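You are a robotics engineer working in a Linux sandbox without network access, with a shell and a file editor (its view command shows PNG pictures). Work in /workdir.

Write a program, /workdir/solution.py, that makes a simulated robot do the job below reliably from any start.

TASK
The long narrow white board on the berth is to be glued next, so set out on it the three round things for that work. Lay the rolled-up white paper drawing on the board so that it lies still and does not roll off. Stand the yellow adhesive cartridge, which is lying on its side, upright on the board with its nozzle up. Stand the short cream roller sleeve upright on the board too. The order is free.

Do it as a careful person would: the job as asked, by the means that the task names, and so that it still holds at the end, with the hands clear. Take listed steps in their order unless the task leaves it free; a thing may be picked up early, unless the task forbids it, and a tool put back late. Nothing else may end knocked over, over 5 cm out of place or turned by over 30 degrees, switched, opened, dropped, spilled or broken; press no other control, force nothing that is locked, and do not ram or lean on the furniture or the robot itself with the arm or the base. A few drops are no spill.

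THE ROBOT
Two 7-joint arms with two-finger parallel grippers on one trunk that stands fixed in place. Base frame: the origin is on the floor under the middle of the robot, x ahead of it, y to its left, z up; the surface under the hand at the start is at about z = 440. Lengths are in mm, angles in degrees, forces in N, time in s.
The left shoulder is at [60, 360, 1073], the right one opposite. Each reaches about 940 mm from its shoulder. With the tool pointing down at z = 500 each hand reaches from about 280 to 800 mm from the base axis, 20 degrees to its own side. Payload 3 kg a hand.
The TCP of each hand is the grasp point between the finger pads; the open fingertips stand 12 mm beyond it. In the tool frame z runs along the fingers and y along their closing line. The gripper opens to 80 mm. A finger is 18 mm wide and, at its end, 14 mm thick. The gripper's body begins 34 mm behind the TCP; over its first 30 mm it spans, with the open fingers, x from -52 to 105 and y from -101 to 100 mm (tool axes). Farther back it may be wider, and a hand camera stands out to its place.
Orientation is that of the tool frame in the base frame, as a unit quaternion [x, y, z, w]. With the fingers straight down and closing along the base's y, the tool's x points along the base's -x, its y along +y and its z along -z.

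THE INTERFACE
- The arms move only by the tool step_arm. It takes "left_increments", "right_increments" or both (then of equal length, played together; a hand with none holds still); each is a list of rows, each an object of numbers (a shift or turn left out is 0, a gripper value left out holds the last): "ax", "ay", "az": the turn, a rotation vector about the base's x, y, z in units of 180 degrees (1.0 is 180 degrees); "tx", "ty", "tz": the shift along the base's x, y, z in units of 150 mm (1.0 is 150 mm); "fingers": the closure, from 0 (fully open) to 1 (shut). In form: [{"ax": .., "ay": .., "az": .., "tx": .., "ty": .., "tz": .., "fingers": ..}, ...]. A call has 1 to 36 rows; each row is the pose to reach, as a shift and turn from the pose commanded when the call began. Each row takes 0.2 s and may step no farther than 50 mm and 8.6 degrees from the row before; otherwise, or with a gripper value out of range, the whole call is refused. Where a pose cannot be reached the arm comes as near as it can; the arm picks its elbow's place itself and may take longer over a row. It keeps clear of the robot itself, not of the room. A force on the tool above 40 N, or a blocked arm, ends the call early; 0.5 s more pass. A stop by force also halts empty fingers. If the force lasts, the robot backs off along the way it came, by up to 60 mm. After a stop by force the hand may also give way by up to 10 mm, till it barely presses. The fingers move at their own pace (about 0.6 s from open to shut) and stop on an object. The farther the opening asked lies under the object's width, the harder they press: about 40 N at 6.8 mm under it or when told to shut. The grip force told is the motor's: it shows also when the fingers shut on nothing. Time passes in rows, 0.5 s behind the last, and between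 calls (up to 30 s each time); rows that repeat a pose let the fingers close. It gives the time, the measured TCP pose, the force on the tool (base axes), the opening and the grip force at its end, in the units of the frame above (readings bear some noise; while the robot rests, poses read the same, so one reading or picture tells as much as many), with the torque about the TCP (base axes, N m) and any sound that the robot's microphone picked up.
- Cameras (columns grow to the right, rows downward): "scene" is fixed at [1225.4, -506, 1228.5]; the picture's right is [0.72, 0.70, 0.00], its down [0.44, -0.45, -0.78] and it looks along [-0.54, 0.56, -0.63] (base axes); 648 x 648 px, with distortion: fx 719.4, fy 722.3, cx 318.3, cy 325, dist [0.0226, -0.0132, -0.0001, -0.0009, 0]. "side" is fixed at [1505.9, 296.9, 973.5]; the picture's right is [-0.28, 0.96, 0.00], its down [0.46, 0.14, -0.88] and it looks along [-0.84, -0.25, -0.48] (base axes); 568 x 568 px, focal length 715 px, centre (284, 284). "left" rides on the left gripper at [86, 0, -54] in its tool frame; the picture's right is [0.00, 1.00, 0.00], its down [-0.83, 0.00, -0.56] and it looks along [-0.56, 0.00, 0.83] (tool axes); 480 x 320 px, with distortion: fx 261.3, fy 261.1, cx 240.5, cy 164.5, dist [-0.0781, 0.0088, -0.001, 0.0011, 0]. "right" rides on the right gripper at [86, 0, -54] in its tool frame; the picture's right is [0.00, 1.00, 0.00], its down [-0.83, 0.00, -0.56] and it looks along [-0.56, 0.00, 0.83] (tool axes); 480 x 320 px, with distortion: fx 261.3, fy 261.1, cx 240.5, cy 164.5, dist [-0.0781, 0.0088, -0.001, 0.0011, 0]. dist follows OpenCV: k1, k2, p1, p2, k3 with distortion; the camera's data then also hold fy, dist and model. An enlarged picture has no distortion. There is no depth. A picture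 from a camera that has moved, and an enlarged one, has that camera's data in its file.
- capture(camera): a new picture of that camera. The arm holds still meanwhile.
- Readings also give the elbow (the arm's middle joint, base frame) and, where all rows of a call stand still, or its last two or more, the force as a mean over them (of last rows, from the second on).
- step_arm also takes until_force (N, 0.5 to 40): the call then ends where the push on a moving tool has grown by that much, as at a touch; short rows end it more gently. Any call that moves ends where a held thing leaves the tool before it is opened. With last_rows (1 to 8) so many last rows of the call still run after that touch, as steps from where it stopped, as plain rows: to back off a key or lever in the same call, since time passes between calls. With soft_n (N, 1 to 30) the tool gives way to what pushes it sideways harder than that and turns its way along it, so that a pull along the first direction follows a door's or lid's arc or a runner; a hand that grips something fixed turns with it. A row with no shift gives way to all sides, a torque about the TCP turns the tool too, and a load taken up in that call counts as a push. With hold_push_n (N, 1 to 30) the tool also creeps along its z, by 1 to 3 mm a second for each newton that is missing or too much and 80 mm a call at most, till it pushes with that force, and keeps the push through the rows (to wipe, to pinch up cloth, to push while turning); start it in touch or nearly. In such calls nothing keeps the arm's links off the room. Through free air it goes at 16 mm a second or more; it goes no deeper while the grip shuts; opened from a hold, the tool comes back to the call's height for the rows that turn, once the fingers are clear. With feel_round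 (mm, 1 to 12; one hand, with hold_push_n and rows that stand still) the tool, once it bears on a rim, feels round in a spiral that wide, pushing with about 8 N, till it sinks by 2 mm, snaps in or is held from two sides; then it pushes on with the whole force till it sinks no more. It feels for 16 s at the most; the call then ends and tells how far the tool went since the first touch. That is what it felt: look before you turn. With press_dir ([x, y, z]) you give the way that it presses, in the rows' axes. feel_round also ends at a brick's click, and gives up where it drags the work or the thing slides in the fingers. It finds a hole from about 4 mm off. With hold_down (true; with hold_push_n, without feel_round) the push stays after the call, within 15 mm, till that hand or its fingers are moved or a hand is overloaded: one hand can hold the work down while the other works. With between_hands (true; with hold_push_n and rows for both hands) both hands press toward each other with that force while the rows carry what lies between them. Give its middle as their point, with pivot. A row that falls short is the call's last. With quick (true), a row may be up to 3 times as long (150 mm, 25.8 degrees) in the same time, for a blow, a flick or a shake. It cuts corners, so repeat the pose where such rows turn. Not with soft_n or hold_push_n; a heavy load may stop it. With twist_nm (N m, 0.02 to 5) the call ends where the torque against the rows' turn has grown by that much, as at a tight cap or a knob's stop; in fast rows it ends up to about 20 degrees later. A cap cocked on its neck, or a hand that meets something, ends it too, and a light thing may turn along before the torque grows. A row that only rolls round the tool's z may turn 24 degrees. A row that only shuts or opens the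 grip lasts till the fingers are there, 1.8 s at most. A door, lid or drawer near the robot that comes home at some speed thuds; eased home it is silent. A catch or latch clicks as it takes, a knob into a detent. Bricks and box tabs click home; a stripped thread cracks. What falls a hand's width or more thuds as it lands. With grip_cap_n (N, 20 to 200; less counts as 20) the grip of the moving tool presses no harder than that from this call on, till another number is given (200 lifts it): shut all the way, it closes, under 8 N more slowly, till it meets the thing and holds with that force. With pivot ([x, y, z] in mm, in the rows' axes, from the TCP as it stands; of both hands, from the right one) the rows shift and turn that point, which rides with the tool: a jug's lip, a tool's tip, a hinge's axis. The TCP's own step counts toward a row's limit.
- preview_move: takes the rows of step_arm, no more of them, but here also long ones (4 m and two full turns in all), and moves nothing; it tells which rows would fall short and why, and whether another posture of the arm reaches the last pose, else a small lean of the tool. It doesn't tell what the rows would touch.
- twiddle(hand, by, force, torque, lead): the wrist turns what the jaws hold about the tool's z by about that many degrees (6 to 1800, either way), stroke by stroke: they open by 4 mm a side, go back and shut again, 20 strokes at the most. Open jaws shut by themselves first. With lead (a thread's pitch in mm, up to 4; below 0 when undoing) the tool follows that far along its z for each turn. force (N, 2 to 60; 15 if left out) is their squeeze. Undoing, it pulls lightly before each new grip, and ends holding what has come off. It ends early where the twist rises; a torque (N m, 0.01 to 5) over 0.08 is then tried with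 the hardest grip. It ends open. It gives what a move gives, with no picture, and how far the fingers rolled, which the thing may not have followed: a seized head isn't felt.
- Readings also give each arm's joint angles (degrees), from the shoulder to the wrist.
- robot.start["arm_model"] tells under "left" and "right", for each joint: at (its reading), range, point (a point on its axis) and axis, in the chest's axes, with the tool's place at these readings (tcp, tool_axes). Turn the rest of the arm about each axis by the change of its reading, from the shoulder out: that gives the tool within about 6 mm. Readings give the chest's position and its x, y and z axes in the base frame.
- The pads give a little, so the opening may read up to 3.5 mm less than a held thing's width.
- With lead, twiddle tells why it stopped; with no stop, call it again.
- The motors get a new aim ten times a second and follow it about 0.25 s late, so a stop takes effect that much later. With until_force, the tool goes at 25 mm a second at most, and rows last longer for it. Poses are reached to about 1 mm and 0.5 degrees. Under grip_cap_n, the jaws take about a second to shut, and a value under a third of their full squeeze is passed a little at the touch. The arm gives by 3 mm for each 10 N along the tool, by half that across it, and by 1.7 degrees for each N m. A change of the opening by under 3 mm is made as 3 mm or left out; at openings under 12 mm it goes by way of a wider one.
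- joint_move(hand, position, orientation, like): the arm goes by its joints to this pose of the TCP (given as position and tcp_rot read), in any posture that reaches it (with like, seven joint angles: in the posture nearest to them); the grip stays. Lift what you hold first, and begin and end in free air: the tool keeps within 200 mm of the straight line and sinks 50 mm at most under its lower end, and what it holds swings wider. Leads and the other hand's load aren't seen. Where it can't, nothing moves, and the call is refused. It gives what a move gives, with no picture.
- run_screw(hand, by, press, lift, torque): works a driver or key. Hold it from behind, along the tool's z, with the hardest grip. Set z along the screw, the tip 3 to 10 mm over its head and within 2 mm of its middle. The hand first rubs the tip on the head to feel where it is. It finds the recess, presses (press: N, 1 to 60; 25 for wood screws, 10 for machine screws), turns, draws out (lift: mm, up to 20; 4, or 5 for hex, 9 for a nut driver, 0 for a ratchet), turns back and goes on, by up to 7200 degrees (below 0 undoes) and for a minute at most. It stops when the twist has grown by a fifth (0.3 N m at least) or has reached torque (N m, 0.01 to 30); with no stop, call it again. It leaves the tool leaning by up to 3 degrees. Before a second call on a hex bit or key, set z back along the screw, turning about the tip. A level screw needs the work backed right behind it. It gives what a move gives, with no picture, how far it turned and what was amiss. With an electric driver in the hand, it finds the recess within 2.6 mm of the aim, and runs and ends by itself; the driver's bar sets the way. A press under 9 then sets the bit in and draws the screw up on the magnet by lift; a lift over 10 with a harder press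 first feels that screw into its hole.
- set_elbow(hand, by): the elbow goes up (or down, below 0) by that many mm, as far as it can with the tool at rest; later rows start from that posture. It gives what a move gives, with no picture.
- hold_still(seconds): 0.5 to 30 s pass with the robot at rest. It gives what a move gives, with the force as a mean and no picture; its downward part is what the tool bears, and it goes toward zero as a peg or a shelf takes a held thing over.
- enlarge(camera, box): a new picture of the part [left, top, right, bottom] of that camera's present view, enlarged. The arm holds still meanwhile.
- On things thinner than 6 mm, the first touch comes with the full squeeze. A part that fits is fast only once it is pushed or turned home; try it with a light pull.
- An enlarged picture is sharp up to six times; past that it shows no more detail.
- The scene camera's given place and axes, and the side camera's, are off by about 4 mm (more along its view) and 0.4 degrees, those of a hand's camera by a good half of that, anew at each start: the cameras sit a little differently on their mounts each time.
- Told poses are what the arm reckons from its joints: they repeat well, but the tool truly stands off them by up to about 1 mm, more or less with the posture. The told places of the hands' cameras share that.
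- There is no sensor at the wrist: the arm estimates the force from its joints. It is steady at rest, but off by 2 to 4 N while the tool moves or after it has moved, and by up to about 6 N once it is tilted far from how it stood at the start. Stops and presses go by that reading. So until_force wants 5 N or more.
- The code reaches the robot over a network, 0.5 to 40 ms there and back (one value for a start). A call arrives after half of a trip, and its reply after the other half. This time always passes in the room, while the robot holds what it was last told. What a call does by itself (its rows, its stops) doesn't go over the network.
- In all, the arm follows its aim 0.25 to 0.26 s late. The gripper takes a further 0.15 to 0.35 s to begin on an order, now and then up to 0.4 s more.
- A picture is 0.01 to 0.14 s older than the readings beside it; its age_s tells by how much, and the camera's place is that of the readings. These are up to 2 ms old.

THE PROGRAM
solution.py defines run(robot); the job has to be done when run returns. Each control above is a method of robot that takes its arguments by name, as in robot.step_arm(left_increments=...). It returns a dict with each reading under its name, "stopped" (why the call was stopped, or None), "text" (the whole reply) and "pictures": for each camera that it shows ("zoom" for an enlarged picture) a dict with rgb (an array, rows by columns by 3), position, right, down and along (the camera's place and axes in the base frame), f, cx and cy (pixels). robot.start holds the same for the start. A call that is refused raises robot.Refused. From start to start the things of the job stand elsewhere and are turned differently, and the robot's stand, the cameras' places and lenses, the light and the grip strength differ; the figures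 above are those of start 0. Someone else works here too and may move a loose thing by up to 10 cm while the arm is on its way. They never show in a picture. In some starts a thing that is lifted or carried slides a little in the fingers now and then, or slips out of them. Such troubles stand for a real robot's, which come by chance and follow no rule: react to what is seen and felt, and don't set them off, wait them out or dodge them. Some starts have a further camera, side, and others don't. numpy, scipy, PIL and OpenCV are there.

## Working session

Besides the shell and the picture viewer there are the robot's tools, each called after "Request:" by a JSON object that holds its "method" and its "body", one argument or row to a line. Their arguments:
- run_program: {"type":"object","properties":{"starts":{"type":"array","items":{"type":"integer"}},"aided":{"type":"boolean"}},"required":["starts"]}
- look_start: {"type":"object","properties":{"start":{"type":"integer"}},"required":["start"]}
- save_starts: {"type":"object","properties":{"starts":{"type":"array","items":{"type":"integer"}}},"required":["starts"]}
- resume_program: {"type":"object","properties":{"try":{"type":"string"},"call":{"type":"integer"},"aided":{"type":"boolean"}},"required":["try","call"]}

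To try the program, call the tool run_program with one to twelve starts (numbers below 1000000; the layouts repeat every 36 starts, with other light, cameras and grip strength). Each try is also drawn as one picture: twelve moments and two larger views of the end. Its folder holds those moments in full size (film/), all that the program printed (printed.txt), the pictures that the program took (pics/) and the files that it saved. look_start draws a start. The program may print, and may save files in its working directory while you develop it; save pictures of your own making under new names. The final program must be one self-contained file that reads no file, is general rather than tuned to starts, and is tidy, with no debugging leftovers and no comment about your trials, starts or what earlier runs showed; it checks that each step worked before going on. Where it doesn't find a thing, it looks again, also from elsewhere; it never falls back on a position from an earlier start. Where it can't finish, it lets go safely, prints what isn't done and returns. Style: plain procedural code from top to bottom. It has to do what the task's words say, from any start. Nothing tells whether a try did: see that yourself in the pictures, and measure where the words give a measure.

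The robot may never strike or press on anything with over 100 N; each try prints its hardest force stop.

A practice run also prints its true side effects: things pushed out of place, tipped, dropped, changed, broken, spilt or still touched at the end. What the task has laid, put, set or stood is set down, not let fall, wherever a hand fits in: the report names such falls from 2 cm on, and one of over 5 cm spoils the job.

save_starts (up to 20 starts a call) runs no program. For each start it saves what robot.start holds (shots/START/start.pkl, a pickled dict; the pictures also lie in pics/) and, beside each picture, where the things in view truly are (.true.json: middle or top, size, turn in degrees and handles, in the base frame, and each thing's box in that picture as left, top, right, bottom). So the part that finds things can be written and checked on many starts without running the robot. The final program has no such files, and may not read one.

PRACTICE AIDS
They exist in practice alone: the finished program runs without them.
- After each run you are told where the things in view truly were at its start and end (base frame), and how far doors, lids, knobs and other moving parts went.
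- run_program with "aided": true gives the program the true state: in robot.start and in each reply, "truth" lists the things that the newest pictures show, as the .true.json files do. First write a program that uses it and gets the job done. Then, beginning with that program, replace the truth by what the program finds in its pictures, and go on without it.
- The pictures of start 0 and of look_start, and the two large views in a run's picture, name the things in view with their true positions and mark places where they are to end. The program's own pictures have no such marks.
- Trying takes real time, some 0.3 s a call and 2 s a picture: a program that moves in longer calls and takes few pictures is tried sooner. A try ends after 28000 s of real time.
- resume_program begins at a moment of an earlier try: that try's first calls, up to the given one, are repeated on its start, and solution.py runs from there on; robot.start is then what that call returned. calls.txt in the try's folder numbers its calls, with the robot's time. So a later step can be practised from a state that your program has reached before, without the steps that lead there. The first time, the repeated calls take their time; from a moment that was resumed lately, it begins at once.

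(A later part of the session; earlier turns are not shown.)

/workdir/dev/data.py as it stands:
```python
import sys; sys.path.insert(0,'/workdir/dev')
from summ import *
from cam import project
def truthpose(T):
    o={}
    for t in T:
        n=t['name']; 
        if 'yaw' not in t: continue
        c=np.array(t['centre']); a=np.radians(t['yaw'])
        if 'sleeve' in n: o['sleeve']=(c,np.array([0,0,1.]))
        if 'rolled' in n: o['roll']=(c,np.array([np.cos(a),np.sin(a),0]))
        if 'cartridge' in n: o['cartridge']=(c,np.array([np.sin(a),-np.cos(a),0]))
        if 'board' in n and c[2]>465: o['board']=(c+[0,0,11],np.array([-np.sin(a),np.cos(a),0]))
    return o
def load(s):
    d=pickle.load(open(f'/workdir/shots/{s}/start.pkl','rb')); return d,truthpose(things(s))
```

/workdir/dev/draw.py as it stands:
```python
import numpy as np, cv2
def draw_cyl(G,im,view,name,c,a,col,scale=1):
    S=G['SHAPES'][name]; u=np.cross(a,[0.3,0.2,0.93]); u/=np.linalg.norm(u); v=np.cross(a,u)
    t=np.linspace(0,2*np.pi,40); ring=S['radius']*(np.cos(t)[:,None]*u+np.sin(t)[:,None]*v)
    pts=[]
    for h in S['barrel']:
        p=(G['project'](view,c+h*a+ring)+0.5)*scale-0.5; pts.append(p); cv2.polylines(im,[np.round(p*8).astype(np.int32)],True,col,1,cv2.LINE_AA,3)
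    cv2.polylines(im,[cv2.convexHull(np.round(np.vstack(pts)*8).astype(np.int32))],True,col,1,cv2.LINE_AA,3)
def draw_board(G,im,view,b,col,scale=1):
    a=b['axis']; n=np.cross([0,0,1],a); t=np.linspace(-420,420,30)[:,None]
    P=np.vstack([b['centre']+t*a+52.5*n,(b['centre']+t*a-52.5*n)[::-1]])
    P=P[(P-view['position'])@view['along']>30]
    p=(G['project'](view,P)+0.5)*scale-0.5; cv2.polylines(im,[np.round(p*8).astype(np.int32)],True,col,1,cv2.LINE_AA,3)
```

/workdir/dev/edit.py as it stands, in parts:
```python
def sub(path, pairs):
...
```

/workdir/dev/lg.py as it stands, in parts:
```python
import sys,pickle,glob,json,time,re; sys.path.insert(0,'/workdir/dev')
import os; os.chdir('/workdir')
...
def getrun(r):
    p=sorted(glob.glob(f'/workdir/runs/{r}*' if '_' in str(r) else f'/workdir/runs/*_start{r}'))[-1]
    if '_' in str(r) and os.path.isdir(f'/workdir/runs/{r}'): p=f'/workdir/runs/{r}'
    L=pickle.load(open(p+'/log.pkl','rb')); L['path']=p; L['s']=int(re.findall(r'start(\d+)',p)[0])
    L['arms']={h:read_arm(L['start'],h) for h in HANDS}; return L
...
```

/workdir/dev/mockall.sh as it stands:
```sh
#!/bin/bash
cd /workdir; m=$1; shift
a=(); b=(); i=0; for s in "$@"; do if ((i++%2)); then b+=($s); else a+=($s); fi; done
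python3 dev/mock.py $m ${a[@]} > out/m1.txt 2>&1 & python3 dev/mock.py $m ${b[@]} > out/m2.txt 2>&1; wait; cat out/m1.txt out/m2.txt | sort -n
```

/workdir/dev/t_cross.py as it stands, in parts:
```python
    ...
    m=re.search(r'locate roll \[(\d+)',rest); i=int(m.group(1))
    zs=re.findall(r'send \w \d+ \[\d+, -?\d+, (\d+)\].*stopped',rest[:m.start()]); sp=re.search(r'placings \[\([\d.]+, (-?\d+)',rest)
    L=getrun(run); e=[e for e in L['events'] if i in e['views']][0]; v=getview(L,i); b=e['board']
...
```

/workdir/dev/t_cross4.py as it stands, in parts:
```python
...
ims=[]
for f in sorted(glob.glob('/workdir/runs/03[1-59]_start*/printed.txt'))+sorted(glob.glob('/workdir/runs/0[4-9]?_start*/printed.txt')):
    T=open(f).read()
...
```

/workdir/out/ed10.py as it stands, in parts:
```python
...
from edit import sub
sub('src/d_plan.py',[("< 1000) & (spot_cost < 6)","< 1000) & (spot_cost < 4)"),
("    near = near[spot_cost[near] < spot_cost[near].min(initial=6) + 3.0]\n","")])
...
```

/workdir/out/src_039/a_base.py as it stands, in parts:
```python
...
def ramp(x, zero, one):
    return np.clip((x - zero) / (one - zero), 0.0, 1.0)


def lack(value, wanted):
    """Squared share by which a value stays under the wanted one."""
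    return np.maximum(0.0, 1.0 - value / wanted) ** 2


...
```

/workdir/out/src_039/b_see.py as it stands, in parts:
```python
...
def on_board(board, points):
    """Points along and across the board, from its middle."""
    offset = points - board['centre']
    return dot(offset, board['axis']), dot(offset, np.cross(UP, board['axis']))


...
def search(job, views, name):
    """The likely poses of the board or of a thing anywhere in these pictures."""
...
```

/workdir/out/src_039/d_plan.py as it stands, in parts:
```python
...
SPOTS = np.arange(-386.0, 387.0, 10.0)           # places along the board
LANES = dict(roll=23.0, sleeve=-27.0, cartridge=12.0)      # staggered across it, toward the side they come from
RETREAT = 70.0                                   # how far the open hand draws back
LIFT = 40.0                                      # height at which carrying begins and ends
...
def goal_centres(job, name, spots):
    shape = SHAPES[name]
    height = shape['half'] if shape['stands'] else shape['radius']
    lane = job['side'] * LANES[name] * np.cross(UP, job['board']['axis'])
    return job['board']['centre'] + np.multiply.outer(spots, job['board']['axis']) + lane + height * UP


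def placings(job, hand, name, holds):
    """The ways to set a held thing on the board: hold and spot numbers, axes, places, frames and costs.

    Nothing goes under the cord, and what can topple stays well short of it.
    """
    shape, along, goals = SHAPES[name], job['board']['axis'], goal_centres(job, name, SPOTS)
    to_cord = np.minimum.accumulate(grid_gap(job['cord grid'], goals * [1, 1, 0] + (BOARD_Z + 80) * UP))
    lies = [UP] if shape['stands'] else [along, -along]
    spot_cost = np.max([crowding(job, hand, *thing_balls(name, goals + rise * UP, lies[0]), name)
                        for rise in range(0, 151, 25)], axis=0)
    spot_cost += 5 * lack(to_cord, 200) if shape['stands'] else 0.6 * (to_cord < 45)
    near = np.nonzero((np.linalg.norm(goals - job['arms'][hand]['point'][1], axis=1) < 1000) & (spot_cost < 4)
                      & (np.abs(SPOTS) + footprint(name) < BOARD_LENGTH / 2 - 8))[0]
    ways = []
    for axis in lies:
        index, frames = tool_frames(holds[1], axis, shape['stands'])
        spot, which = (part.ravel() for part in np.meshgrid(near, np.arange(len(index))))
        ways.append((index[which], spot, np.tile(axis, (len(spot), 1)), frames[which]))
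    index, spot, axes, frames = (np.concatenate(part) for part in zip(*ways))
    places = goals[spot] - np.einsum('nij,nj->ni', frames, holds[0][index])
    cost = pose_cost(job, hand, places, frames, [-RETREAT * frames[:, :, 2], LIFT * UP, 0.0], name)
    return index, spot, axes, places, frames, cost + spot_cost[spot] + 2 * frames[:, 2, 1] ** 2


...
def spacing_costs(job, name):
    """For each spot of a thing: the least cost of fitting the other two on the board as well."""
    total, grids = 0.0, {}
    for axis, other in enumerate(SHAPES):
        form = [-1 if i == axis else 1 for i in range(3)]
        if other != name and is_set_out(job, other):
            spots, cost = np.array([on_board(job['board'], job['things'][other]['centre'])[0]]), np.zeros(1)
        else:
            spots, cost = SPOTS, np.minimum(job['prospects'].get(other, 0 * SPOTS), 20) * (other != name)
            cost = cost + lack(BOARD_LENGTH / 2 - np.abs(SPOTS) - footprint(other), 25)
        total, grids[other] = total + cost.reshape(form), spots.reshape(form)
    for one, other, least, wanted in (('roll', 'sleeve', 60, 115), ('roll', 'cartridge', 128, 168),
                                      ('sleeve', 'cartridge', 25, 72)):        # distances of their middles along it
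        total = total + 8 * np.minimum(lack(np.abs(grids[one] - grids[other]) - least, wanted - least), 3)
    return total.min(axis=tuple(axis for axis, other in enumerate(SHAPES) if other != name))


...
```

```bash
cd /workdir && time dev/mockall.sh v 380 389 233 216 267 184 387 394 2>&1 | cut -c1-700
```

```text
184 YYY | S r1.2 h[-5.2, 0.0, 31.5] z[-0.2, 0.0, -1.0] x[-1.0, 0.0, 0.2] r0.1 @-326 1.1 z[-0.2, 0.0, -1.0] x[-1.0, 0.0, 0.2] r0.5 | C r2.3 h[-25.0, 0.0, 2.0] z[0.1, 0.2, -1.0] x[-1.0, 0.3, 0.0] r0.2 @-386 1.6 z[-0.5, 0.9, 0.0] x[0.0, -0.0, 1.0] r0.5 r0.3 | R r4.8 h[20.0, 0.0, 2.0] z[0.0, -0.0, -1.0] x[0.9, -0.3, 0.0] r0.3 shedTruez[0.2, 0.6, -0.7] @-216 5.5 z[-0.0, 0.2, -1.0] x[-1.0, -0.1, 0.0] r0.5 r0.4 | PUSH r0.3 r0.3 || cord20c+ thin18r+ sock19r- plug-1r-[405, -385, 458] mg8 sh0 rows424 37s
216 YYY | S r1.1 h[-0.0, 0.0, 32.0] z[-0.0, 0.0, -1.0] x[-1.0, 0.0, 0.0] r0.1 @-326 1.1 z[-0.0, 0.0, -1.0] x[-1.0, 0.0, 0.0] r0.5 | C l2.2 h[-15.0, 0.0, 2.0] z[0.1, 0.2, -1.0] x[-1.0, 0.3, 0.0] r0.3 r0.4 @-386 1.7 z[-0.5, 0.9, 0.0] x[0.0, -0.0, 1.0] r0.5 | R r4.1 h[40.0, 0.0, 2.0] z[0.0, -0.0, -1.0] x[0.8, -0.6, 0.0] r0.3 r0.2 shedTruez[0.1, 0.5, -0.9] @-226 3.6 z[-0.0, -0.0, -1.0] x[-1.0, -0.1, 0.0] r0.5 r0.5 | PUSH r0.3 r0.3 || cord19r+ thin15r+ mg5 sh0 rows444 43s
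233 YYY | S l1.5 h[10.3, 0.0, 30.2] z[0.3, -0.0, -0.9] x[-0.9, 0.0, -0.3] r0.2 r0.4 @-326 1.3 z[-0.1, 0.3, -0.9] x[0.3, -0.9, -0.3] r0.4 r0.3 | C l2.2 h[-15.0, 0.0, 2.0] z[0.1, 0.2, -1.0] x[-1.0, 0.3, 0.0] r0.4 @-386 1.7 z[-0.5, 0.9, 0.0] x[0.0, -0.0, 1.0] r0.5 | R r4.6 h[40.0, 0.0, 2.0] z[0.0, -0.0, -1.0] x[0.9, 0.5, 0.0] r0.3 r0.2 shedTruez[0.1, 0.7, -0.7] @-216 3.0 z[-0.0, 0.0, -1.0] x[-1.0, -0.1, 0.0] r0.4 r0.5 | PUSH r0.3 r0.3 || cord17r+ thin18r+ mg2 sh0 rows532 47s
267 YYY | S r1.0 h[5.2, 0.0, 31.5] z[0.2, -0.0, -1.0] x[-1.0, 0.0, -0.2] r0.1 @-326 1.0 z[0.2, -0.0, -1.0] x[-1.0, 0.0, -0.2] r0.5 | C r1.8 h[-15.0, 0.0, 2.0] z[-0.0, 0.0, -1.0] x[-1.0, 0.3, 0.0] r0.2 @-386 1.4 z[0.0, 1.0, 0.0] x[0.0, -0.0, 1.0] r0.5 r0.3 | R r3.1 h[20.0, 0.0, 2.0] z[0.0, -0.0, -1.0] x[1.0, -0.1, 0.0] r0.3 shedTruez[0.2, 0.7, -0.7] @-216 2.9 z[-0.0, -0.0, -1.0] x[-1.0, -0.1, 0.0] r0.5 r0.5 | PUSH r0.3 r0.3 || cord18r+ thin11r+ mg1 sh0 rows431 33s
380 YYY | S r1.0 h[-0.0, 0.0, 32.0] z[-0.0, 0.0, -1.0] x[-1.0, 0.0, 0.0] r0.1 @-326 1.0 z[-0.0, 0.0, -1.0] x[-1.0, 0.0, 0.0] r0.4 | C r2.0 h[-15.0, 0.0, 2.0] z[-0.0, 0.0, -1.0] x[-1.0, 0.3, 0.0] r0.2 @-386 1.6 z[-0.5, 0.9, 0.0] x[0.0, -0.0, 1.0] r0.5 r0.3 | R r2.9 h[40.0, 0.0, 2.0] z[0.0, -0.0, -1.0] x[0.9, -0.4, 0.0] r0.3 shedTruez[0.2, 0.5, -0.9] @-216 2.3 z[-0.0, -0.0, -1.0] x[-1.0, -0.1, 0.0] r0.4 r0.4 | PUSH r0.3 r0.3 || cord19r+ thin18r+ mg8 sh0 rows416 38s
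387 YYY | R r0.8 h[0.0, 0.0, 2.0] z[-0.0, 0.0, -1.0] x[-1.0, 0.3, 0.0] r0.2 @-206 0.7 z[-0.0, -0.0, -1.0] x[-1.0, -0.1, 0.0] r0.4 | S r1.4 h[-5.2, 0.0, 31.5] z[-0.2, 0.0, -1.0] x[-1.0, 0.0, 0.2] r0.3 @-316 1.3 z[-0.2, 0.0, -1.0] x[-1.0, 0.0, 0.2] r0.5 | C r1.3 h[-5.0, 0.0, 2.0] z[0.1, 0.2, -1.0] x[-1.0, 0.3, 0.0] r0.2 @-386 1.1 z[-0.3, 0.9, 0.0] x[0.0, -0.0, 1.0] r0.4 r0.3 || cord22c+ thin15s+ mg10 sh0 rows264 28s
389 YYY | S r1.0 h[-0.0, 0.0, 32.0] z[-0.0, 0.0, -1.0] x[-0.9, 0.5, 0.0] r0.1 @-316 1.1 z[-0.0, 0.0, -1.0] x[-0.9, 0.5, 0.0] r0.4 | C r1.1 h[-15.0, 0.0, 2.0] z[-0.0, 0.0, -1.0] x[-1.0, 0.3, 0.0] r0.2 @-386 0.7 z[-0.5, 0.9, 0.0] x[0.0, -0.0, 1.0] r0.4 r0.3 | R r3.5 h[19.7, 0.0, 5.5] z[0.2, -0.0, -1.0] x[1.0, -0.2, 0.2] r0.3 shedTruez[0.1, 0.5, -0.8] @-216 2.9 z[-0.2, -0.0, -1.0] x[-1.0, -0.1, 0.2] r0.5 r0.4 | PUSH r0.3 r0.3 || cord19r+ thin15r+ mg8 sh0 rows422 39s
394 YYY | R r0.7 h[19.7, 0.0, 5.5] z[-0.2, -0.1, -1.0] x[-0.9, -0.5, 0.2] r0.2 @-196 0.5 z[-0.2, -0.0, -1.0] x[-1.0, -0.1, 0.2] r0.4 | S r1.1 h[-5.2, 0.0, 31.5] z[-0.2, 0.0, -1.0] x[-1.0, 0.0, 0.2] r0.2 @-316 1.0 z[-0.2, 0.0, -1.0] x[-1.0, 0.0, 0.2] r0.5 | C r1.4 h[-5.0, 0.0, 2.0] z[0.1, 0.2, -1.0] x[-1.0, 0.3, 0.0] r0.2 @-386 1.0 z[-0.3, 0.9, 0.0] x[0.0, -0.0, 1.0] r0.4 r0.3 || thin18s+ rail15r+ mg9 sh0 rows264 33s
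real	2m39.796s
user	5m6.560s
sys	0m1.152s
```

```bash
cd /workdir && cp -r src out/src_040a && python3 - <<'EOF'
import sys; sys.path.insert(0,'dev')
from edit import sub
sub('src/d_plan.py',[
("LANES = dict(roll=23.0, sleeve=-27.0, cartridge=12.0) ","LANES = dict(roll=24.0, sleeve=-27.0, cartridge=-16.0)"),
("    Nothing goes under the cord, and what can topple stays well short of it.\n","    Nothing goes under the cord. What can topple stays well short of it, and all things of one that is to be freed.\n"),
("if shape['stands'] else 0.6 * (to_cord < 45)","if shape['stands'] or job['caught'] else 0.6 * (to_cord < 45)"),
("('roll', 'cartridge', 128, 168)","('roll', 'cartridge', 105, 160)"),
("""        total = total + 8 * np.minimum(lack(np.abs(grids[one] - grids[other]) - least, wanted - least), 3)
""","""        if name not in (one, other) or min(grids[one].size, grids[other].size) > 1:
            total = total + 8 * np.minimum(lack(np.abs(grids[one] - grids[other]) - least, wanted - least), 3)
"""),
])
EOF
time dev/mockall.sh v 380 389 233 216 267 184 387 394 2>&1 | cut -c1-700
```

```text
184 YYY | S r2.1 h[-5.2, 0.0, 31.5] z[-0.2, 0.0, -1.0] x[-1.0, 0.0, 0.2] r0.1 @-326 2.0 z[-0.2, 0.0, -1.0] x[-1.0, 0.0, 0.2] r0.5 | C r2.7 h[-15.0, 0.0, 2.0] z[0.1, 0.2, -1.0] x[-1.0, 0.3, 0.0] r0.2 @-386 2.1 z[-0.3, 0.9, 0.0] x[0.0, -0.0, 1.0] r0.7 r0.3 | R r3.4 h[40.0, 0.0, 2.0] z[0.0, -0.0, -1.0] x[0.9, -0.3, 0.0] r0.3 shedTruez[0.2, 0.6, -0.7] @-246 3.4 z[-0.0, 0.2, -1.0] x[-1.0, -0.1, 0.0] r0.5 r0.4 | PUSH r0.3 r0.3 || cord20c+ thin16c+ plug-4r-[386, -379, 458] mg8 sh0 rows427 25s
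216 YYY | S r1.7 h[-0.0, 0.0, 32.0] z[-0.0, 0.0, -1.0] x[-1.0, 0.0, 0.0] r0.1 @-326 1.7 z[-0.0, 0.0, -1.0] x[-1.0, 0.0, 0.0] r0.5 | C l2.4 h[-15.0, 0.0, 2.0] z[0.1, 0.2, -1.0] x[-1.0, 0.3, 0.0] r0.3 r0.4 @-386 1.9 z[-0.3, 0.9, 0.0] x[0.0, -0.0, 1.0] r0.5 | R r3.0 h[40.0, 0.0, 2.0] z[0.0, -0.0, -1.0] x[0.8, -0.6, 0.0] r0.3 r0.2 shedTruez[0.1, 0.5, -0.9] @-236 2.4 z[-0.0, -0.0, -1.0] x[-1.0, -0.1, 0.0] r0.4 r0.5 | PUSH r0.3 r0.3 || cord19r+ thin10c+ mg5 sh0 rows445 32s
233 YYY | S l2.0 h[10.3, 0.0, 30.2] z[0.3, -0.0, -0.9] x[-0.9, 0.0, -0.3] r0.2 r0.4 @-326 1.8 z[-0.1, 0.3, -0.9] x[0.3, -0.9, -0.3] r0.4 r0.3 | C l2.4 h[-15.0, 0.0, 2.0] z[0.1, 0.2, -1.0] x[-1.0, 0.3, 0.0] r0.4 @-386 2.0 z[-0.3, 0.9, 0.0] x[0.0, -0.0, 1.0] r0.5 | R r2.9 h[60.0, 0.0, 2.0] z[0.0, -0.0, -1.0] x[0.9, 0.5, 0.0] r0.3 r0.2 shedTruez[0.1, 0.7, -0.7] @-246 1.9 z[-0.0, 0.0, -1.0] x[-1.0, -0.1, 0.0] r0.4 r0.5 | PUSH r0.4 r0.4 || cord17r+ thin13c+ mg3 sh0 rows546 44s
267 YYY | S r1.5 h[5.2, 0.0, 31.5] z[0.2, -0.0, -1.0] x[-1.0, 0.0, -0.2] r0.1 @-326 1.5 z[0.2, -0.0, -1.0] x[-1.0, 0.0, -0.2] r0.5 | C r2.0 h[-25.0, 0.0, 2.0] z[-0.0, 0.0, -1.0] x[-1.0, 0.3, 0.0] r0.2 @-386 1.3 z[-0.2, 1.0, 0.0] x[0.0, -0.0, 1.0] r0.5 r0.3 | R r2.6 h[40.0, 0.0, 2.0] z[0.0, -0.0, -1.0] x[1.0, -0.1, 0.0] r0.3 shedTruez[0.2, 0.7, -0.7] @-236 2.0 z[-0.0, -0.0, -1.0] x[-1.0, -0.1, 0.0] r0.5 r0.4 | PUSH r0.3 r0.3 || cord18r+ thin16r+ mg1 sh0 rows428 29s
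380 YYY | S r1.4 h[-0.0, 0.0, 32.0] z[-0.0, 0.0, -1.0] x[-1.0, 0.0, 0.0] r0.1 @-326 1.4 z[-0.0, 0.0, -1.0] x[-1.0, 0.0, 0.0] r0.4 | C r2.4 h[-15.0, 0.0, 2.0] z[-0.0, 0.0, -1.0] x[-1.0, 0.3, 0.0] r0.2 @-386 2.0 z[-0.3, 0.9, 0.0] x[0.0, -0.0, 1.0] r0.7 r0.3 | R r2.4 h[40.0, 0.0, 2.0] z[0.0, -0.0, -1.0] x[0.9, -0.4, 0.0] r0.3 shedTruez[0.2, 0.5, -0.9] @-236 1.8 z[-0.0, -0.0, -1.0] x[-1.0, -0.1, 0.0] r0.4 r0.4 | PUSH r0.3 r0.3 || cord19r+ thin16r+ mg8 sh0 rows424 30s
387 YYY | R r0.8 h[0.0, 0.0, 2.0] z[-0.0, 0.0, -1.0] x[-1.0, 0.3, 0.0] r0.2 @-206 0.7 z[-0.0, -0.0, -1.0] x[-1.0, -0.1, 0.0] r0.4 | S r0.9 h[-0.0, 0.0, 32.0] z[-0.0, 0.0, -1.0] x[-1.0, 0.0, 0.0] r0.3 @-286 0.9 z[-0.0, 0.0, -1.0] x[-1.0, 0.0, 0.0] r0.5 | C r1.1 h[-5.0, 0.0, 2.0] z[0.1, 0.2, -1.0] x[-1.0, 0.3, 0.0] r0.2 @-366 0.8 z[-0.2, 1.0, 0.0] x[0.0, -0.0, 1.0] r0.5 r0.3 || cord22c+ thin16s+ mg8 sh0 rows264 31s
389 YYY | S r1.6 h[-0.0, 0.0, 32.0] z[-0.0, 0.0, -1.0] x[-0.9, 0.5, 0.0] r0.1 @-326 1.6 z[-0.0, 0.0, -1.0] x[-0.9, 0.5, 0.0] r0.4 | C r2.4 h[-15.0, 0.0, 2.0] z[-0.0, 0.0, -1.0] x[-1.0, 0.3, 0.0] r0.2 @-386 2.0 z[-0.3, 0.9, 0.0] x[0.0, -0.0, 1.0] r0.6 r0.3 | R r2.4 h[40.0, 0.0, 2.0] z[0.0, -0.0, -1.0] x[1.0, -0.2, 0.0] r0.3 shedTruez[0.2, 0.7, -0.7] @-236 1.9 z[-0.0, 0.0, -1.0] x[-1.0, -0.1, 0.0] r0.5 r0.4 | PUSH r0.3 r0.3 || cord19r+ thin14c+ mg7 sh0 rows426 31s
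394 YYY | R r0.6 h[19.7, 0.0, 5.5] z[-0.2, -0.1, -1.0] x[-0.9, -0.5, 0.2] r0.2 @-196 0.5 z[-0.2, -0.0, -1.0] x[-1.0, -0.1, 0.2] r0.4 | S r0.9 h[-0.0, 0.0, 32.0] z[-0.0, 0.0, -1.0] x[-1.0, 0.0, 0.0] r0.2 @-276 0.9 z[-0.0, 0.0, -1.0] x[-1.0, 0.0, 0.0] r0.5 | C r1.1 h[5.0, 0.0, 2.0] z[0.1, 0.2, -1.0] x[-1.0, 0.3, 0.0] r0.2 @-366 0.5 z[0.0, 1.0, 0.0] x[0.0, -0.0, 1.0] r0.6 r0.3 || thin16s+ rail15r+ mg7 sh0 rows270 35s
real	2m23.843s
user	4m29.461s
sys	0m1.110s
```

```bash
cd /workdir && cp out/src_040a/d_plan.py src/d_plan.py && python3 - <<'EOF'
import sys; sys.path.insert(0,'dev')
from edit import sub
sub('src/d_plan.py',[
("RETREAT = 70.0 ","CLOSE_LANES = dict(roll=24.0, sleeve=-27.0, cartridge=-19.0)     # for less room: the roll lies beside the other two\nRETREAT = 70.0 "),
("job['side'] * LANES[name] *","job['side'] * (CLOSE_LANES if job['caught'] else LANES)[name] *"),
("    Nothing goes under the cord, and what can topple stays well short of it.\n","    Nothing goes under the cord. What can topple stays well short of it, and so does the roll that frees it.\n"),
("if shape['stands'] else 0.6 * (to_cord < 45)","if shape['stands'] or job['caught'] else 0.6 * (to_cord < 45)"),
(("    for one, other, least, wanted in (('roll', 'sleeve'","    return total.min("),
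"""    for one, other, least, wanted in (('roll', 'sleeve', 60, 115), ('roll', 'cartridge', 128, 168),
                                      ('sleeve', 'cartridge', 25, 72)):        # distances of their middles along it
        apart = np.abs(grids[one] - grids[other]) + 55 * (one == 'roll' and job['caught'])
        total = total + 8 * np.minimum(lack(apart - least, wanted - least), 3)
"""),
])
EOF
time dev/mockall.sh v 380 389 233 216 267 184 188 203 362 378 2>&1 | cut -c1-700
```

```text
184 YYY | S r0.4 h[-0.0, 0.0, 32.0] z[-0.0, 0.0, -1.0] x[-1.0, 0.0, 0.0] r0.1 @-316 0.4 z[-0.0, 0.0, -1.0] x[-1.0, 0.0, 0.0] r0.5 | C l2.3 h[-25.0, 0.0, 2.0] z[0.1, 0.2, -1.0] x[-1.0, 0.3, 0.0] r0.3 r0.4 @-386 1.5 z[-0.3, 0.9, 0.0] x[0.0, -0.0, 1.0] r0.6 | R r3.6 h[40.0, 0.0, 2.0] z[0.0, -0.0, -1.0] x[0.9, -0.3, 0.0] r0.4 r0.3 shedTruez[0.2, 0.6, -0.7] @-246 3.3 z[-0.0, 0.2, -1.0] x[-1.0, -0.1, 0.0] r0.5 r0.4 | PUSH r0.3 r0.3 || cord20c+ thin16r+ plug-4r-[386, -379, 458] mg8 sh0 rows459 26s
188 YYY | S r0.6 h[-0.0, 0.0, 32.0] z[-0.0, -0.0, -1.0] x[-0.9, -0.5, 0.0] r0.1 @-316 0.6 z[-0.0, -0.0, -1.0] x[-0.9, -0.5, 0.0] r0.5 | C l1.6 h[-25.0, 0.0, 2.0] z[0.1, 0.2, -1.0] x[-1.0, 0.3, 0.0] r0.3 r0.4 @-386 0.7 z[-0.2, 1.0, 0.0] x[0.0, -0.0, 1.0] r0.8 | R r4.2 h[60.0, 0.0, 2.0] z[0.0, -0.0, -1.0] x[1.0, -0.3, 0.0] r0.5 r0.3 shedTruez[-0.0, 0.5, -0.9] @-256 3.5 z[-0.0, -0.0, -1.0] x[-1.0, -0.1, 0.0] r0.4 r0.4 | PUSH r0.3 r0.3 || cord15c+ thin16r+ plug11r- mg2 sh0 rows455 29s
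203 YYY | S r0.3 h[-0.0, 0.0, 32.0] z[-0.0, 0.0, -1.0] x[-1.0, 0.0, 0.0] r0.2 @-306 0.2 z[-0.0, 0.0, -1.0] x[-1.0, 0.0, 0.0] r0.5 | C l1.5 h[-25.0, 0.0, 2.0] z[-0.0, 0.0, -1.0] x[-1.0, 0.3, 0.0] r0.3 r0.3 @-376 0.8 z[-0.3, 0.9, 0.0] x[0.0, -0.0, 1.0] r0.5 | R r3.3 h[-20.0, 0.0, 2.0] z[-0.0, 0.0, -1.0] x[-1.0, -0.1, 0.0] r0.3 r0.3 shedTruez[-0.0, 0.7, -0.7] @-236 4.6 z[-0.0, 0.2, -1.0] x[1.0, 0.1, 0.0] r0.4 r0.4 | PUSH r0.3 r0.3 || cord15r+ thin16r+ mg5 sh0 rows484 28s
216 YYY | S r0.4 h[-0.0, 0.0, 32.0] z[-0.0, 0.0, -1.0] x[-1.0, 0.0, 0.0] r0.1 @-306 0.4 z[-0.0, 0.0, -1.0] x[-1.0, 0.0, 0.0] r0.5 | C l1.6 h[-25.0, 0.0, 2.0] z[-0.0, 0.0, -1.0] x[-1.0, 0.3, 0.0] r0.3 r0.4 @-376 0.8 z[-0.3, 0.9, 0.0] x[0.0, -0.0, 1.0] r0.5 | R r3.8 h[60.0, 0.0, 2.0] z[0.0, -0.0, -1.0] x[0.8, -0.6, 0.0] r0.4 r0.2 shedTruez[0.2, 0.6, -0.7] @-246 3.1 z[-0.0, -0.0, -1.0] x[-1.0, -0.1, 0.0] r0.5 r0.4 | PUSH r0.3 r0.3 || cord21r+ thin16r+ mg5 sh0 rows441 30s
233 YYY | S l0.3 h[-0.0, 0.0, 32.0] z[-0.0, 0.0, -1.0] x[-1.0, 0.0, 0.0] r0.2 r0.4 @-306 0.2 z[-0.0, 0.0, -1.0] x[-1.0, 0.0, 0.0] r0.4 | C l1.5 h[-25.0, 0.0, 2.0] z[-0.0, 0.0, -1.0] x[-1.0, 0.3, 0.0] r0.1 @-376 0.8 z[-0.3, 0.9, 0.0] x[0.0, -0.0, 1.0] r0.5 | R r3.5 h[60.0, 0.0, 2.0] z[0.0, -0.0, -1.0] x[0.9, 0.5, 0.0] r0.3 r0.2 shedTruez[0.1, 0.7, -0.7] @-236 2.6 z[-0.0, 0.0, -1.0] x[-1.0, -0.1, 0.0] r0.4 r0.5 | PUSH r0.3 r0.3 || cord17r+ thin16r+ mg2 sh0 rows460 31s
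267 YYY | S r0.3 h[5.2, 0.0, 31.5] z[0.2, -0.0, -1.0] x[-1.0, 0.0, -0.2] r0.1 @-306 0.2 z[0.2, -0.0, -1.0] x[-1.0, 0.0, -0.2] r0.5 | C r1.1 h[-15.0, 0.0, 2.0] z[-0.0, 0.0, -1.0] x[-1.0, 0.3, 0.0] r0.2 @-376 0.7 z[0.2, 1.0, 0.0] x[-0.0, -0.0, 1.0] r0.6 r0.3 | R r3.3 h[39.4, 0.0, 8.9] z[0.2, -0.0, -1.0] x[1.0, -0.1, 0.2] r0.3 shedTruez[0.1, 0.5, -0.8] @-236 2.5 z[-0.2, -0.0, -1.0] x[-1.0, -0.1, 0.2] r0.4 r0.4 | PUSH r0.3 r0.3 || cord18r+ thin16r+ mg1 sh0 rows440 26s
362 YYY | S r0.4 h[-0.0, 0.0, 32.0] z[-0.0, 0.0, -1.0] x[-1.0, 0.0, 0.0] r0.1 @-306 0.3 z[-0.0, 0.0, -1.0] x[-1.0, 0.0, 0.0] r0.5 | C l1.1 h[-15.0, 0.0, 2.0] z[0.1, 0.2, -1.0] x[-1.0, 0.3, 0.0] r0.3 r0.4 @-376 0.7 z[0.0, 1.0, 0.0] x[0.0, -0.0, 1.0] r0.4 | R r3.7 h[60.0, 0.0, 2.0] z[0.0, -0.0, -1.0] x[1.0, 0.2, 0.0] r0.5 r0.3 shedTruez[0.2, 0.5, -0.9] @-246 2.8 z[-0.0, 0.0, -1.0] x[-1.0, -0.1, 0.0] r0.4 r0.4 | PUSH r0.3 r0.3 || cord19r+ thin16r+ plug4r- mg0 sh84 rows469 30s
378 YYY | S r1.0 h[10.3, 0.0, 30.2] z[0.3, 0.1, -0.9] x[-0.9, -0.3, -0.3] r0.4 @-306 0.5 z[0.2, 0.3, -0.9] x[-0.6, -0.7, -0.3] r0.4 | C l1.1 h[-25.0, 0.0, 2.0] z[0.1, 0.2, -1.0] x[-1.0, 0.3, 0.0] r0.3 r0.4 @-376 0.3 z[0.0, 1.0, 0.0] x[0.0, -0.0, 1.0] r0.5 | R r5.4 h[60.0, 0.0, 2.0] z[-0.0, -0.0, -1.0] x[0.2, -1.0, 0.0] r0.6 r0.3 shedTruez[0.2, 0.7, -0.7] @-246 3.7 z[-0.0, 0.0, -1.0] x[-1.0, -0.1, 0.0] r0.5 r0.3 | PUSH r0.3 r0.3 || cord18r+ thin16r+ mg0 sh5 rows446 26s
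380 YYY | S r0.2 h[-0.0, 0.0, 32.0] z[-0.0, 0.0, -1.0] x[-1.0, 0.0, 0.0] r0.1 @-306 0.2 z[-0.0, 0.0, -1.0] x[-1.0, 0.0, 0.0] r0.4 | C l1.5 h[-15.0, 0.0, 2.0] z[-0.0, 0.0, -1.0] x[-1.0, 0.3, 0.0] r0.3 r0.4 @-376 1.1 z[-0.2, 1.0, 0.0] x[0.0, -0.0, 1.0] r0.5 | R r3.0 h[60.0, 0.0, 2.0] z[0.0, -0.0, -1.0] x[0.9, -0.4, 0.0] r0.5 r0.3 shedTruez[0.2, 0.5, -0.9] @-236 2.2 z[-0.0, -0.0, -1.0] x[-1.0, -0.1, 0.0] r0.4 r0.4 | PUSH r0.3 r0.3 || cord19r+ thin16r+ mg8 sh0 rows452 30s
389 YYY | S r0.2 h[-0.0, 0.0, 32.0] z[-0.0, 0.0, -1.0] x[-0.9, 0.5, 0.0] r0.1 @-306 0.2 z[-0.0, 0.0, -1.0] x[-0.9, 0.5, 0.0] r0.4 | C r1.5 h[-15.0, 0.0, 2.0] z[-0.0, 0.0, -1.0] x[-1.0, 0.3, 0.0] r0.1 @-376 1.2 z[-0.2, 1.0, 0.0] x[0.0, -0.0, 1.0] r0.6 r0.3 | R r2.9 h[60.0, 0.0, 2.0] z[0.0, -0.0, -1.0] x[1.0, -0.2, 0.0] r0.3 shedTruez[0.2, 0.7, -0.7] @-236 2.1 z[-0.0, 0.0, -1.0] x[-1.0, -0.1, 0.0] r0.5 r0.4 | PUSH r0.3 r0.3 || cord19r+ thin16r+ mg9 sh0 rows426 37s
real	2m35.156s
user	5m5.136s
sys	0m1.046s
```

```bash
cd /workdir && sed -i "s/+ 55 \* (one == 'roll'/+ 35 * (one == 'roll'/" src/d_plan.py && time dev/mockall.sh v 380 389 233 216 267 184 188 203 362 378 2>&1 | sed 's/ z\[[^]]*\] x\[[^]]*\]//g' | cut -c1-400
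```

```text
184 YYY | S r0.7 h[-0.0, 0.0, 32.0] r0.1 @-316 0.7 r0.5 | C l2.3 h[-25.0, 0.0, 2.0] r0.3 r0.4 @-386 1.5 r0.6 | R r3.8 h[40.0, 0.0, 2.0] r0.4 r0.3 shedTruez[0.2, 0.6, -0.7] @-236 3.5 r0.5 r0.4 | PUSH r0.3 r0.3 || cord20c+ thin16r+ plug-4r-[386, -379, 458] mg8 sh0 rows460 40s
188 YYY | S r0.8 h[-0.0, 0.0, 32.0] r0.1 @-326 0.8 r0.5 | C l2.8 h[-25.0, 0.0, 2.0] r0.3 r0.4 @-386 1.8 r0.5 | R r4.2 h[40.0, 0.0, 2.0] r0.5 r0.3 shedTruez[-0.0, 0.5, -0.9] @-246 3.3 r0.4 r0.4 | PUSH r0.3 r0.3 || cord15c+ thin16r+ plug11r- mg2 sh0 rows453 38s
203 YYY | S r0.6 h[-0.0, 0.0, 32.0] r0.2 @-316 0.5 r0.5 | C l2.2 h[-5.0, 0.0, 2.0] r0.3 r0.4 @-386 1.7 r0.5 | R r2.7 h[0.0, 0.0, 2.0] r0.3 r0.3 shedTruez[0.1, 0.5, -0.9] @-236 2.9 r0.4 r0.3 | PUSH r0.3 r0.3 || cord15r+ thin14c- mg5 sh0 rows474 33s
216 YYY | S r0.6 h[-0.0, 0.0, 32.0] r0.1 @-316 0.5 r0.5 | C l2.2 h[-5.0, 0.0, 2.0] r0.3 r0.4 @-386 1.7 r0.5 | R r3.2 h[40.0, 0.0, 2.0] r0.4 r0.2 shedTruez[0.2, 0.6, -0.7] @-236 2.7 r0.6 r0.4 | PUSH r0.3 r0.3 || cord21r+ thin14c- mg5 sh0 rows451 30s
233 YYY | S l0.8 h[-0.0, 0.0, 32.0] r0.2 r0.4 @-306 0.7 r0.4 | C l1.5 h[-25.0, 0.0, 2.0] r0.1 @-376 0.8 r0.5 | R r3.8 h[60.0, 0.0, 2.0] r0.3 r0.2 shedTruez[0.1, 0.7, -0.7] @-236 2.8 r0.4 r0.5 | PUSH r0.3 r0.3 || cord17r+ thin16r+ mg2 sh0 rows460 31s
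267 YYY | S r0.6 h[5.2, 0.0, 31.5] r0.1 @-316 0.6 r0.5 | C r1.4 h[-25.0, 0.0, 2.0] r0.2 @-386 0.7 r0.5 r0.3 | R r2.8 h[40.0, 0.0, 2.0] r0.3 shedTruez[0.2, 0.7, -0.7] @-236 2.2 r0.5 r0.4 | PUSH r0.3 r0.3 || cord18r+ thin16r+ mg1 sh0 rows432 27s
362 YYY | S r0.7 h[-0.0, 0.0, 32.0] r0.1 @-316 0.6 r0.5 | C l1.4 h[-25.0, 0.0, 2.0] r0.3 r0.4 @-386 0.7 r0.8 | R r3.1 h[40.0, 0.0, 2.0] r0.4 r0.3 shedTruez[0.2, 0.5, -0.9] @-236 2.4 r0.4 r0.4 | PUSH r0.3 r0.3 || cord20r+ thin16r+ plug19r- mg0 sh84 rows465 30s
378 YYY | S r1.3 h[10.3, 0.0, 30.2] r0.4 @-316 0.8 r0.4 | C l1.4 h[-25.0, 0.0, 2.0] r0.3 r0.4 @-386 0.7 r0.5 | R r4.8 h[60.0, 0.0, 2.0] r0.6 r0.3 shedTruez[0.2, 0.7, -0.7] @-246 3.1 r0.5 r0.3 | PUSH r0.3 r0.3 || cord18r+ thin16r+ mg0 sh5 rows444 27s
380 YYY | S r0.5 h[-0.0, 0.0, 32.0] r0.1 @-306 0.5 r0.4 | C l1.5 h[-15.0, 0.0, 2.0] r0.3 r0.4 @-376 1.1 r0.5 | R r3.2 h[40.0, 0.0, 2.0] r0.5 r0.3 shedTruez[0.2, 0.5, -0.9] @-226 2.6 r0.4 r0.5 | PUSH r0.3 r0.3 || cord19r+ thin16r+ mg8 sh0 rows454 33s
389 YYY | S r0.4 h[-0.0, 0.0, 32.0] r0.1 @-306 0.4 r0.4 | C r1.5 h[-15.0, 0.0, 2.0] r0.1 @-376 1.2 r0.6 r0.3 | R r3.0 h[39.4, 0.0, 8.9] r0.3 shedTruez[0.1, 0.5, -0.8] @-226 2.3 r0.4 r0.4 | PUSH r0.3 r0.3 || cord19r+ thin16r+ mg8 sh0 rows425 30s
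real	2m49.021s
user	5m32.114s
sys	0m1.157s
```

```bash
cd /workdir && cat > dev/t_err.py <<'EOF'
import sys,re; sys.path.insert(0,'/workdir/dev')
from lg import *
for f in sorted(glob.glob('/workdir/runs/03[2-59]_start*/printed.txt'))+sorted(glob.glob('/workdir/runs/0[4-9]?_start*/printed.txt')):
    T=open(f).read(); run=f.split('/')[-2]
    if len(sys.argv)>1 and not any(a in f for a in sys.argv[1:]) or not os.path.exists(f.replace('printed.txt','log.pkl')): continue
    L=getrun(run); e=L['events'][-1]; b=e['board']; plan={}; name=None; n={}
    for line in T.splitlines():
        m=re.search(r'\] grasps (\w+)',line)
        if m: name=m.group(1); n[name]=n.get(name,0)+1
        m=re.search(r'placings \[\([\d.]+, (-?\d+)',line)
        if m: plan[name]=int(m.group(1))
    print(run,'C' if 'shed' in T else ' ',*['| %s x%d %4d: %+3.0f %+3.0f'%(k[0],n.get(k,0),plan.get(k,0),on_board(b,p['centre'])[0]-plan.get(k,0),on_board(b,p['centre'])[1]+LANES[k]) for k,p in sorted(e['things'].items())])
EOF
python3 dev/t_err.py
```

```text
032_start148 C | c x1 -386:  -2  +3 | r x1 -216:  +3  -3 | s x1 -326:  -2  -2
032_start152 C | c x1 -386:  -2  -5 | r x1 -216:  -6  +1 | s x1 -326:  -4  -1
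032_start153   | c x1 -386:  +1  +3 | r x2 -196:  -4  -2 | s x1 -316:  -2  -1
032_start167 C | c x1 -386:  -1  +2 | r x5 -216:  -4  -0 | s x1 -326:  -0  -1
032_start197 C | c x1 -386:  +5  -2 | r x1 -216:  +6  +1 | s x1 -326:  -2  +6
032_start209 C | c x1 -386:  -5  +5 | r x1 -206:  -6  -1 | s x1 -316:  -2  +2
032_start231 C | c x1 -386:  -5  +7 | r x1 -216:  -3  +2 | s x1 -316:  -1  +2
033_start184 C | c x2 -386:  +4  -4 | r x1 -226:  +1  -0 | s x1 -326:  -3  +2
033_start188 C | c x2 -386:  -1  -3 | r x1 -226: -14  -1 | s x1 -326:  -2  -1
033_start203 C | c x1 -386:  -3  -0 | r x1 -216:  -1  -3 | s x1 -326:  -5  -2
033_start216 C | c x1 -386:  +6 -12 | r x1 -216:  -8  -3 | s x1 -326:  +2  -3
033_start233 C | c x1 -386:  -2  +1 | r x1 -216: -12  +2 | s x1 -326:  -4  +4
033_start267 C | c x1 -386:  -1  -3 | r x3 -216:  +3  -1 | s x1 -326:  +1  +1
034_start145   | c x1 -386:  -2  +6 | r x1 -206:  +0  +4 | s x1 -326:  -3  +4
034_start147   | c x1 -386:  -0  +2 | r x1 -196:  -5  +1 | s x1 -316:  -0  -1
034_start149 C | c x1 -386:  +1  +2 | r x1 -216:  +5  +3 | s x1 -326:  -3  +1
034_start151 C | c x1 -386:  +2  -1 | r x1 -226:  +3  +2 | s x1 -326:  -1  -2
034_start154   | c x1 -386:  +2  -0 | r x2 -196:  +0  -3 | s x1 -316:  +0  -4
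034_start163   | c x2 -376:  +5  +0 | r x2 -206:  +2  +3 | s x1 -316:  +3  -1
035_start362 C | c x1 -386:  -2  -7 | r x1 -216:  -2  -0 | s x1 -326:  -2  -2
035_start366   | c x1 -386:  -0  +1 | r x1 -206:  +5  -2 | s x1 -316:  +1  -2
035_start371   | c x2 -376:  +1  +3 | r x1 -196:  -0  -4 | s x1 -306:  -2  -4
035_start372   | c x1 -376:  +1  -2 | r x1 -196:  +0  -7 | s x1 -306:  +0  -1
035_start374   | c x1 -386:  +4  -1 | r x1 -206:  +3  -5 | s x1 -316:  -1  -3
035_start376   | c x1 -386:  +1  -9 | r x1 -196:  +1  -5 | s x1 -316:  -2  -3
035_start378 C | c x1 -386:  -1  -3 | r x1 -216:  +4  -2 | s x1 -326:  -1  +3
035_start380 C | c x2 -386:  -0  -5 | r x3 -216: -12  +6 | s x1 -326:  -3  +3
035_start381   | c x1 -386:  +2  -7 | r x3 -206:  +5  -3 | s x1 -316:  -3  -2
035_start382   | c x1 -376:  -1  +1 | r x1 -206:  +9  -3 | s x1 -306:  +0  +3
035_start384   | c x1 -386:  +5  +1 | r x1 -196:  -3  +1 | s x1 -316:  +2  +4
039_start380 C | c x2 -386:  -7 +16 | r x5 -216:  -0  -1 | s x1 -326:  -1  +3
039_start385   | c x1 -386:  -2  +1 | r x1 -196:  -4  -3 | s x1 -316:  -5  -1
039_start386   | c x1 -386:  -2  +3 | r x1 -206:  +2  +2 | s x1 -316:  -1  +0
039_start387   | c x1 -386:  -8 +24 | r x1 -206:  +0  +2 | s x1 -316:  -3  +8
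039_start389 C | c x1 -386:  +0  -0 | r x1 -216:  -5  -4 | s x1 -316:  +1  -3
039_start390   | c x1 -386:  +1  -1 | r x1 -206:  -1  -2 | s x1 -316:  -2  -0
039_start391   | c x1 -386:  -2  +0 | r x1 -196:  -3  -5 | s x1 -316:  -0  -1
039_start392   | c x1 -386:  -1  +2 | r x1 -206:  +3  -6 | s x1 -316:  -1  -2
039_start393   | c x1 -386:  -2  +1 | r x1 -216:  +1  -7 | s x1 -326:  -1  -0
039_start394   | c x1 -376:  +6 -12 | r x1 -196:  +1  -8 | s x1 -306:  -2  +2
039_start395   | c x2 -386:  +8  -8 | r x1 -206:  +3  -4 | s x1 -316:  -0  -2
```

```bash
cd /workdir && cp out/src_040a/d_plan.py src/d_plan.py && python3 - <<'EOF'
import sys; sys.path.insert(0,'dev')
from edit import sub
sub('src/d_plan.py',[
("    Nothing goes under the cord, and what can topple stays well short of it.\n","    Nothing goes under the cord, and what can topple stays well short of it. A cord that was caught in the roll\n    swings in by an unknown way, so the roll then keeps as far from it as it can.\n"),
("""    spot_cost += 5 * lack(to_cord, 200) if shape['stands'] else 0.6 * (to_cord < 45)
""","""    spot_cost += (5 * lack(to_cord, 200) if shape['stands'] else
                  3.5 * ramp(to_cord, 160, 110) if job['caught'] else 0.6 * (to_cord < 45))
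"""),
(("        total = total + 8 * np.minimum(lack(np.abs","    return total.min("),
"""        apart = np.abs(grids[one] - grids[other]) + 25 * (one == 'roll' and job['caught'])
        total = total + 8 * np.minimum(lack(apart - least, wanted - least), 3)
"""),
])
EOF
time dev/mockall.sh v 380 389 233 216 267 184 188 203 362 378 2>&1 | sed 's/ z\[[^]]*\] x\[[^]]*\]//g' | cut -c1-400
```

```text
184 nYY | S r1.0 h[-5.2, 0.0, 31.5] r0.1 @-326 1.0 r0.5 | C r2.2 h[-25.0, 0.0, 2.0] r0.2 @-386 1.5 r0.5 r0.3 | roll none r0.3 NUDGE r0.3 | roll none r0.3 NUDGE r0.3 | R l9.5 h[80.0, 0.0, 2.0] r1.0 shedFalsez[0.0, -0.0, -1.0] r0.6 | PUSH r0.3 r0.3 || cord14r+ thin21P- mg0 sh108 rows633 32s
188 nYY | S r1.1 h[-5.2, 0.0, 31.5] r0.1 @-386 1.1 r0.5 | C l5.5 h[-25.0, 0.0, 2.0] r0.3 r0.4 @-176 4.6 r0.4 r0.5 | roll none r0.3 NUDGE | roll none r0.1 NUDGE | roll none r0.1 NUDGE r0.3 || cord11r- mg9 sh0 rows451 31s
203 YYY | S r0.8 h[-0.0, 0.0, 32.0] r0.2 @-326 0.8 r0.5 | C l1.9 h[-15.0, 0.0, 2.0] r0.3 r0.4 @-386 1.4 r0.4 | R r4.8 h[40.0, 0.0, 2.0] r0.3 r0.3 shedTruez[0.1, 0.5, -0.9] @-236 4.3 r0.4 r0.5 | PUSH r0.3 r0.3 || cord15r+ thin15r+ mg5 sh0 rows455 32s
216 YYY | S r0.9 h[-0.0, 0.0, 32.0] r0.1 @-326 0.9 r0.5 | C l2.0 h[-15.0, 0.0, 2.0] r0.3 r0.4 @-386 1.5 r0.5 | roll none r0.3 r0.3 NUDGE | R l7.4 h[80.0, 0.0, 2.0] r0.5 r0.4 shedTruez[-0.2, 0.4, -0.9] @124 7.7 r0.3 r0.5 | PUSH r0.3 r0.3 || cord-3r-[695, 164, 500] thin23c+ mg4 sh0 rows550 38s
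233 YYY | S l1.1 h[10.3, 0.0, 30.2] r0.2 r0.4 @-326 1.0 r0.4 r0.3 | C l1.9 h[-15.0, 0.0, 2.0] r0.4 @-386 1.5 r0.5 | R r5.3 h[60.0, 0.0, 2.0] r0.3 r0.2 shedTruez[0.1, 0.7, -0.7] @-236 4.3 r0.4 r0.5 | PUSH r0.3 r0.3 || cord17r+ thin15r+ mg2 sh0 rows534 41s
267 YYY | S r0.8 h[5.2, 0.0, 31.5] r0.1 @-326 0.8 r0.5 | C r1.7 h[-15.0, 0.0, 2.0] r0.2 @-386 1.3 r0.5 r0.3 | R r4.9 h[40.0, 0.0, 2.0] r0.3 shedTruez[0.2, 0.7, -0.7] @-236 4.6 r0.5 r0.4 | PUSH r0.3 r0.3 || cord18r+ thin13r- mg1 sh0 rows428 40s
362 nYY | S r0.9 h[-0.0, 0.0, 32.0] r0.1 @-326 0.8 r0.5 | C r1.7 h[-15.0, 0.0, 2.0] r0.2 @-386 1.3 r0.8 r0.3 | roll none r0.3 NUDGE r0.3 | roll none r0.3 NUDGE r0.3 | roll none r0.4 NUDGE r0.4 || cord12r- sock10r- plug14r- mg12 sh0 rows505 31s
378 nYY | S r1.6 h[10.3, 0.0, 30.2] r0.4 @-326 1.0 r0.4 | C r2.2 h[-15.0, 0.0, 2.0] r0.2 @-386 1.5 r0.9 r0.3 | roll none NUDGE | roll none r0.3 NUDGE | roll none NUDGE r0.3 || cord11r- mg2 sh0 rows303 23s
380 YYY | S r0.8 h[-0.0, 0.0, 32.0] r0.1 @-326 0.8 r0.4 | C r1.9 h[-15.0, 0.0, 2.0] r0.2 @-386 1.5 r0.5 r0.3 | R r4.6 h[40.0, 0.0, 2.0] r0.3 shedTruez[0.2, 0.5, -0.9] @-236 4.1 r0.4 r0.4 | PUSH r0.3 r0.3 || cord19r+ thin15r+ mg8 sh0 rows416 25s
389 YYY | S r1.0 h[-0.0, 0.0, 32.0] r0.1 @-316 1.0 r0.4 | C r1.1 h[-15.0, 0.0, 2.0] r0.2 @-386 0.7 r0.4 r0.3 | R r4.5 h[39.4, 0.0, 8.9] r0.3 shedTruez[0.1, 0.5, -0.8] @-236 3.8 r0.4 r0.4 | PUSH r0.3 r0.3 || cord19r+ thin15r+ mg8 sh0 rows422 26s
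real	2m58.394s
user	5m31.779s
sys	0m1.239s
```

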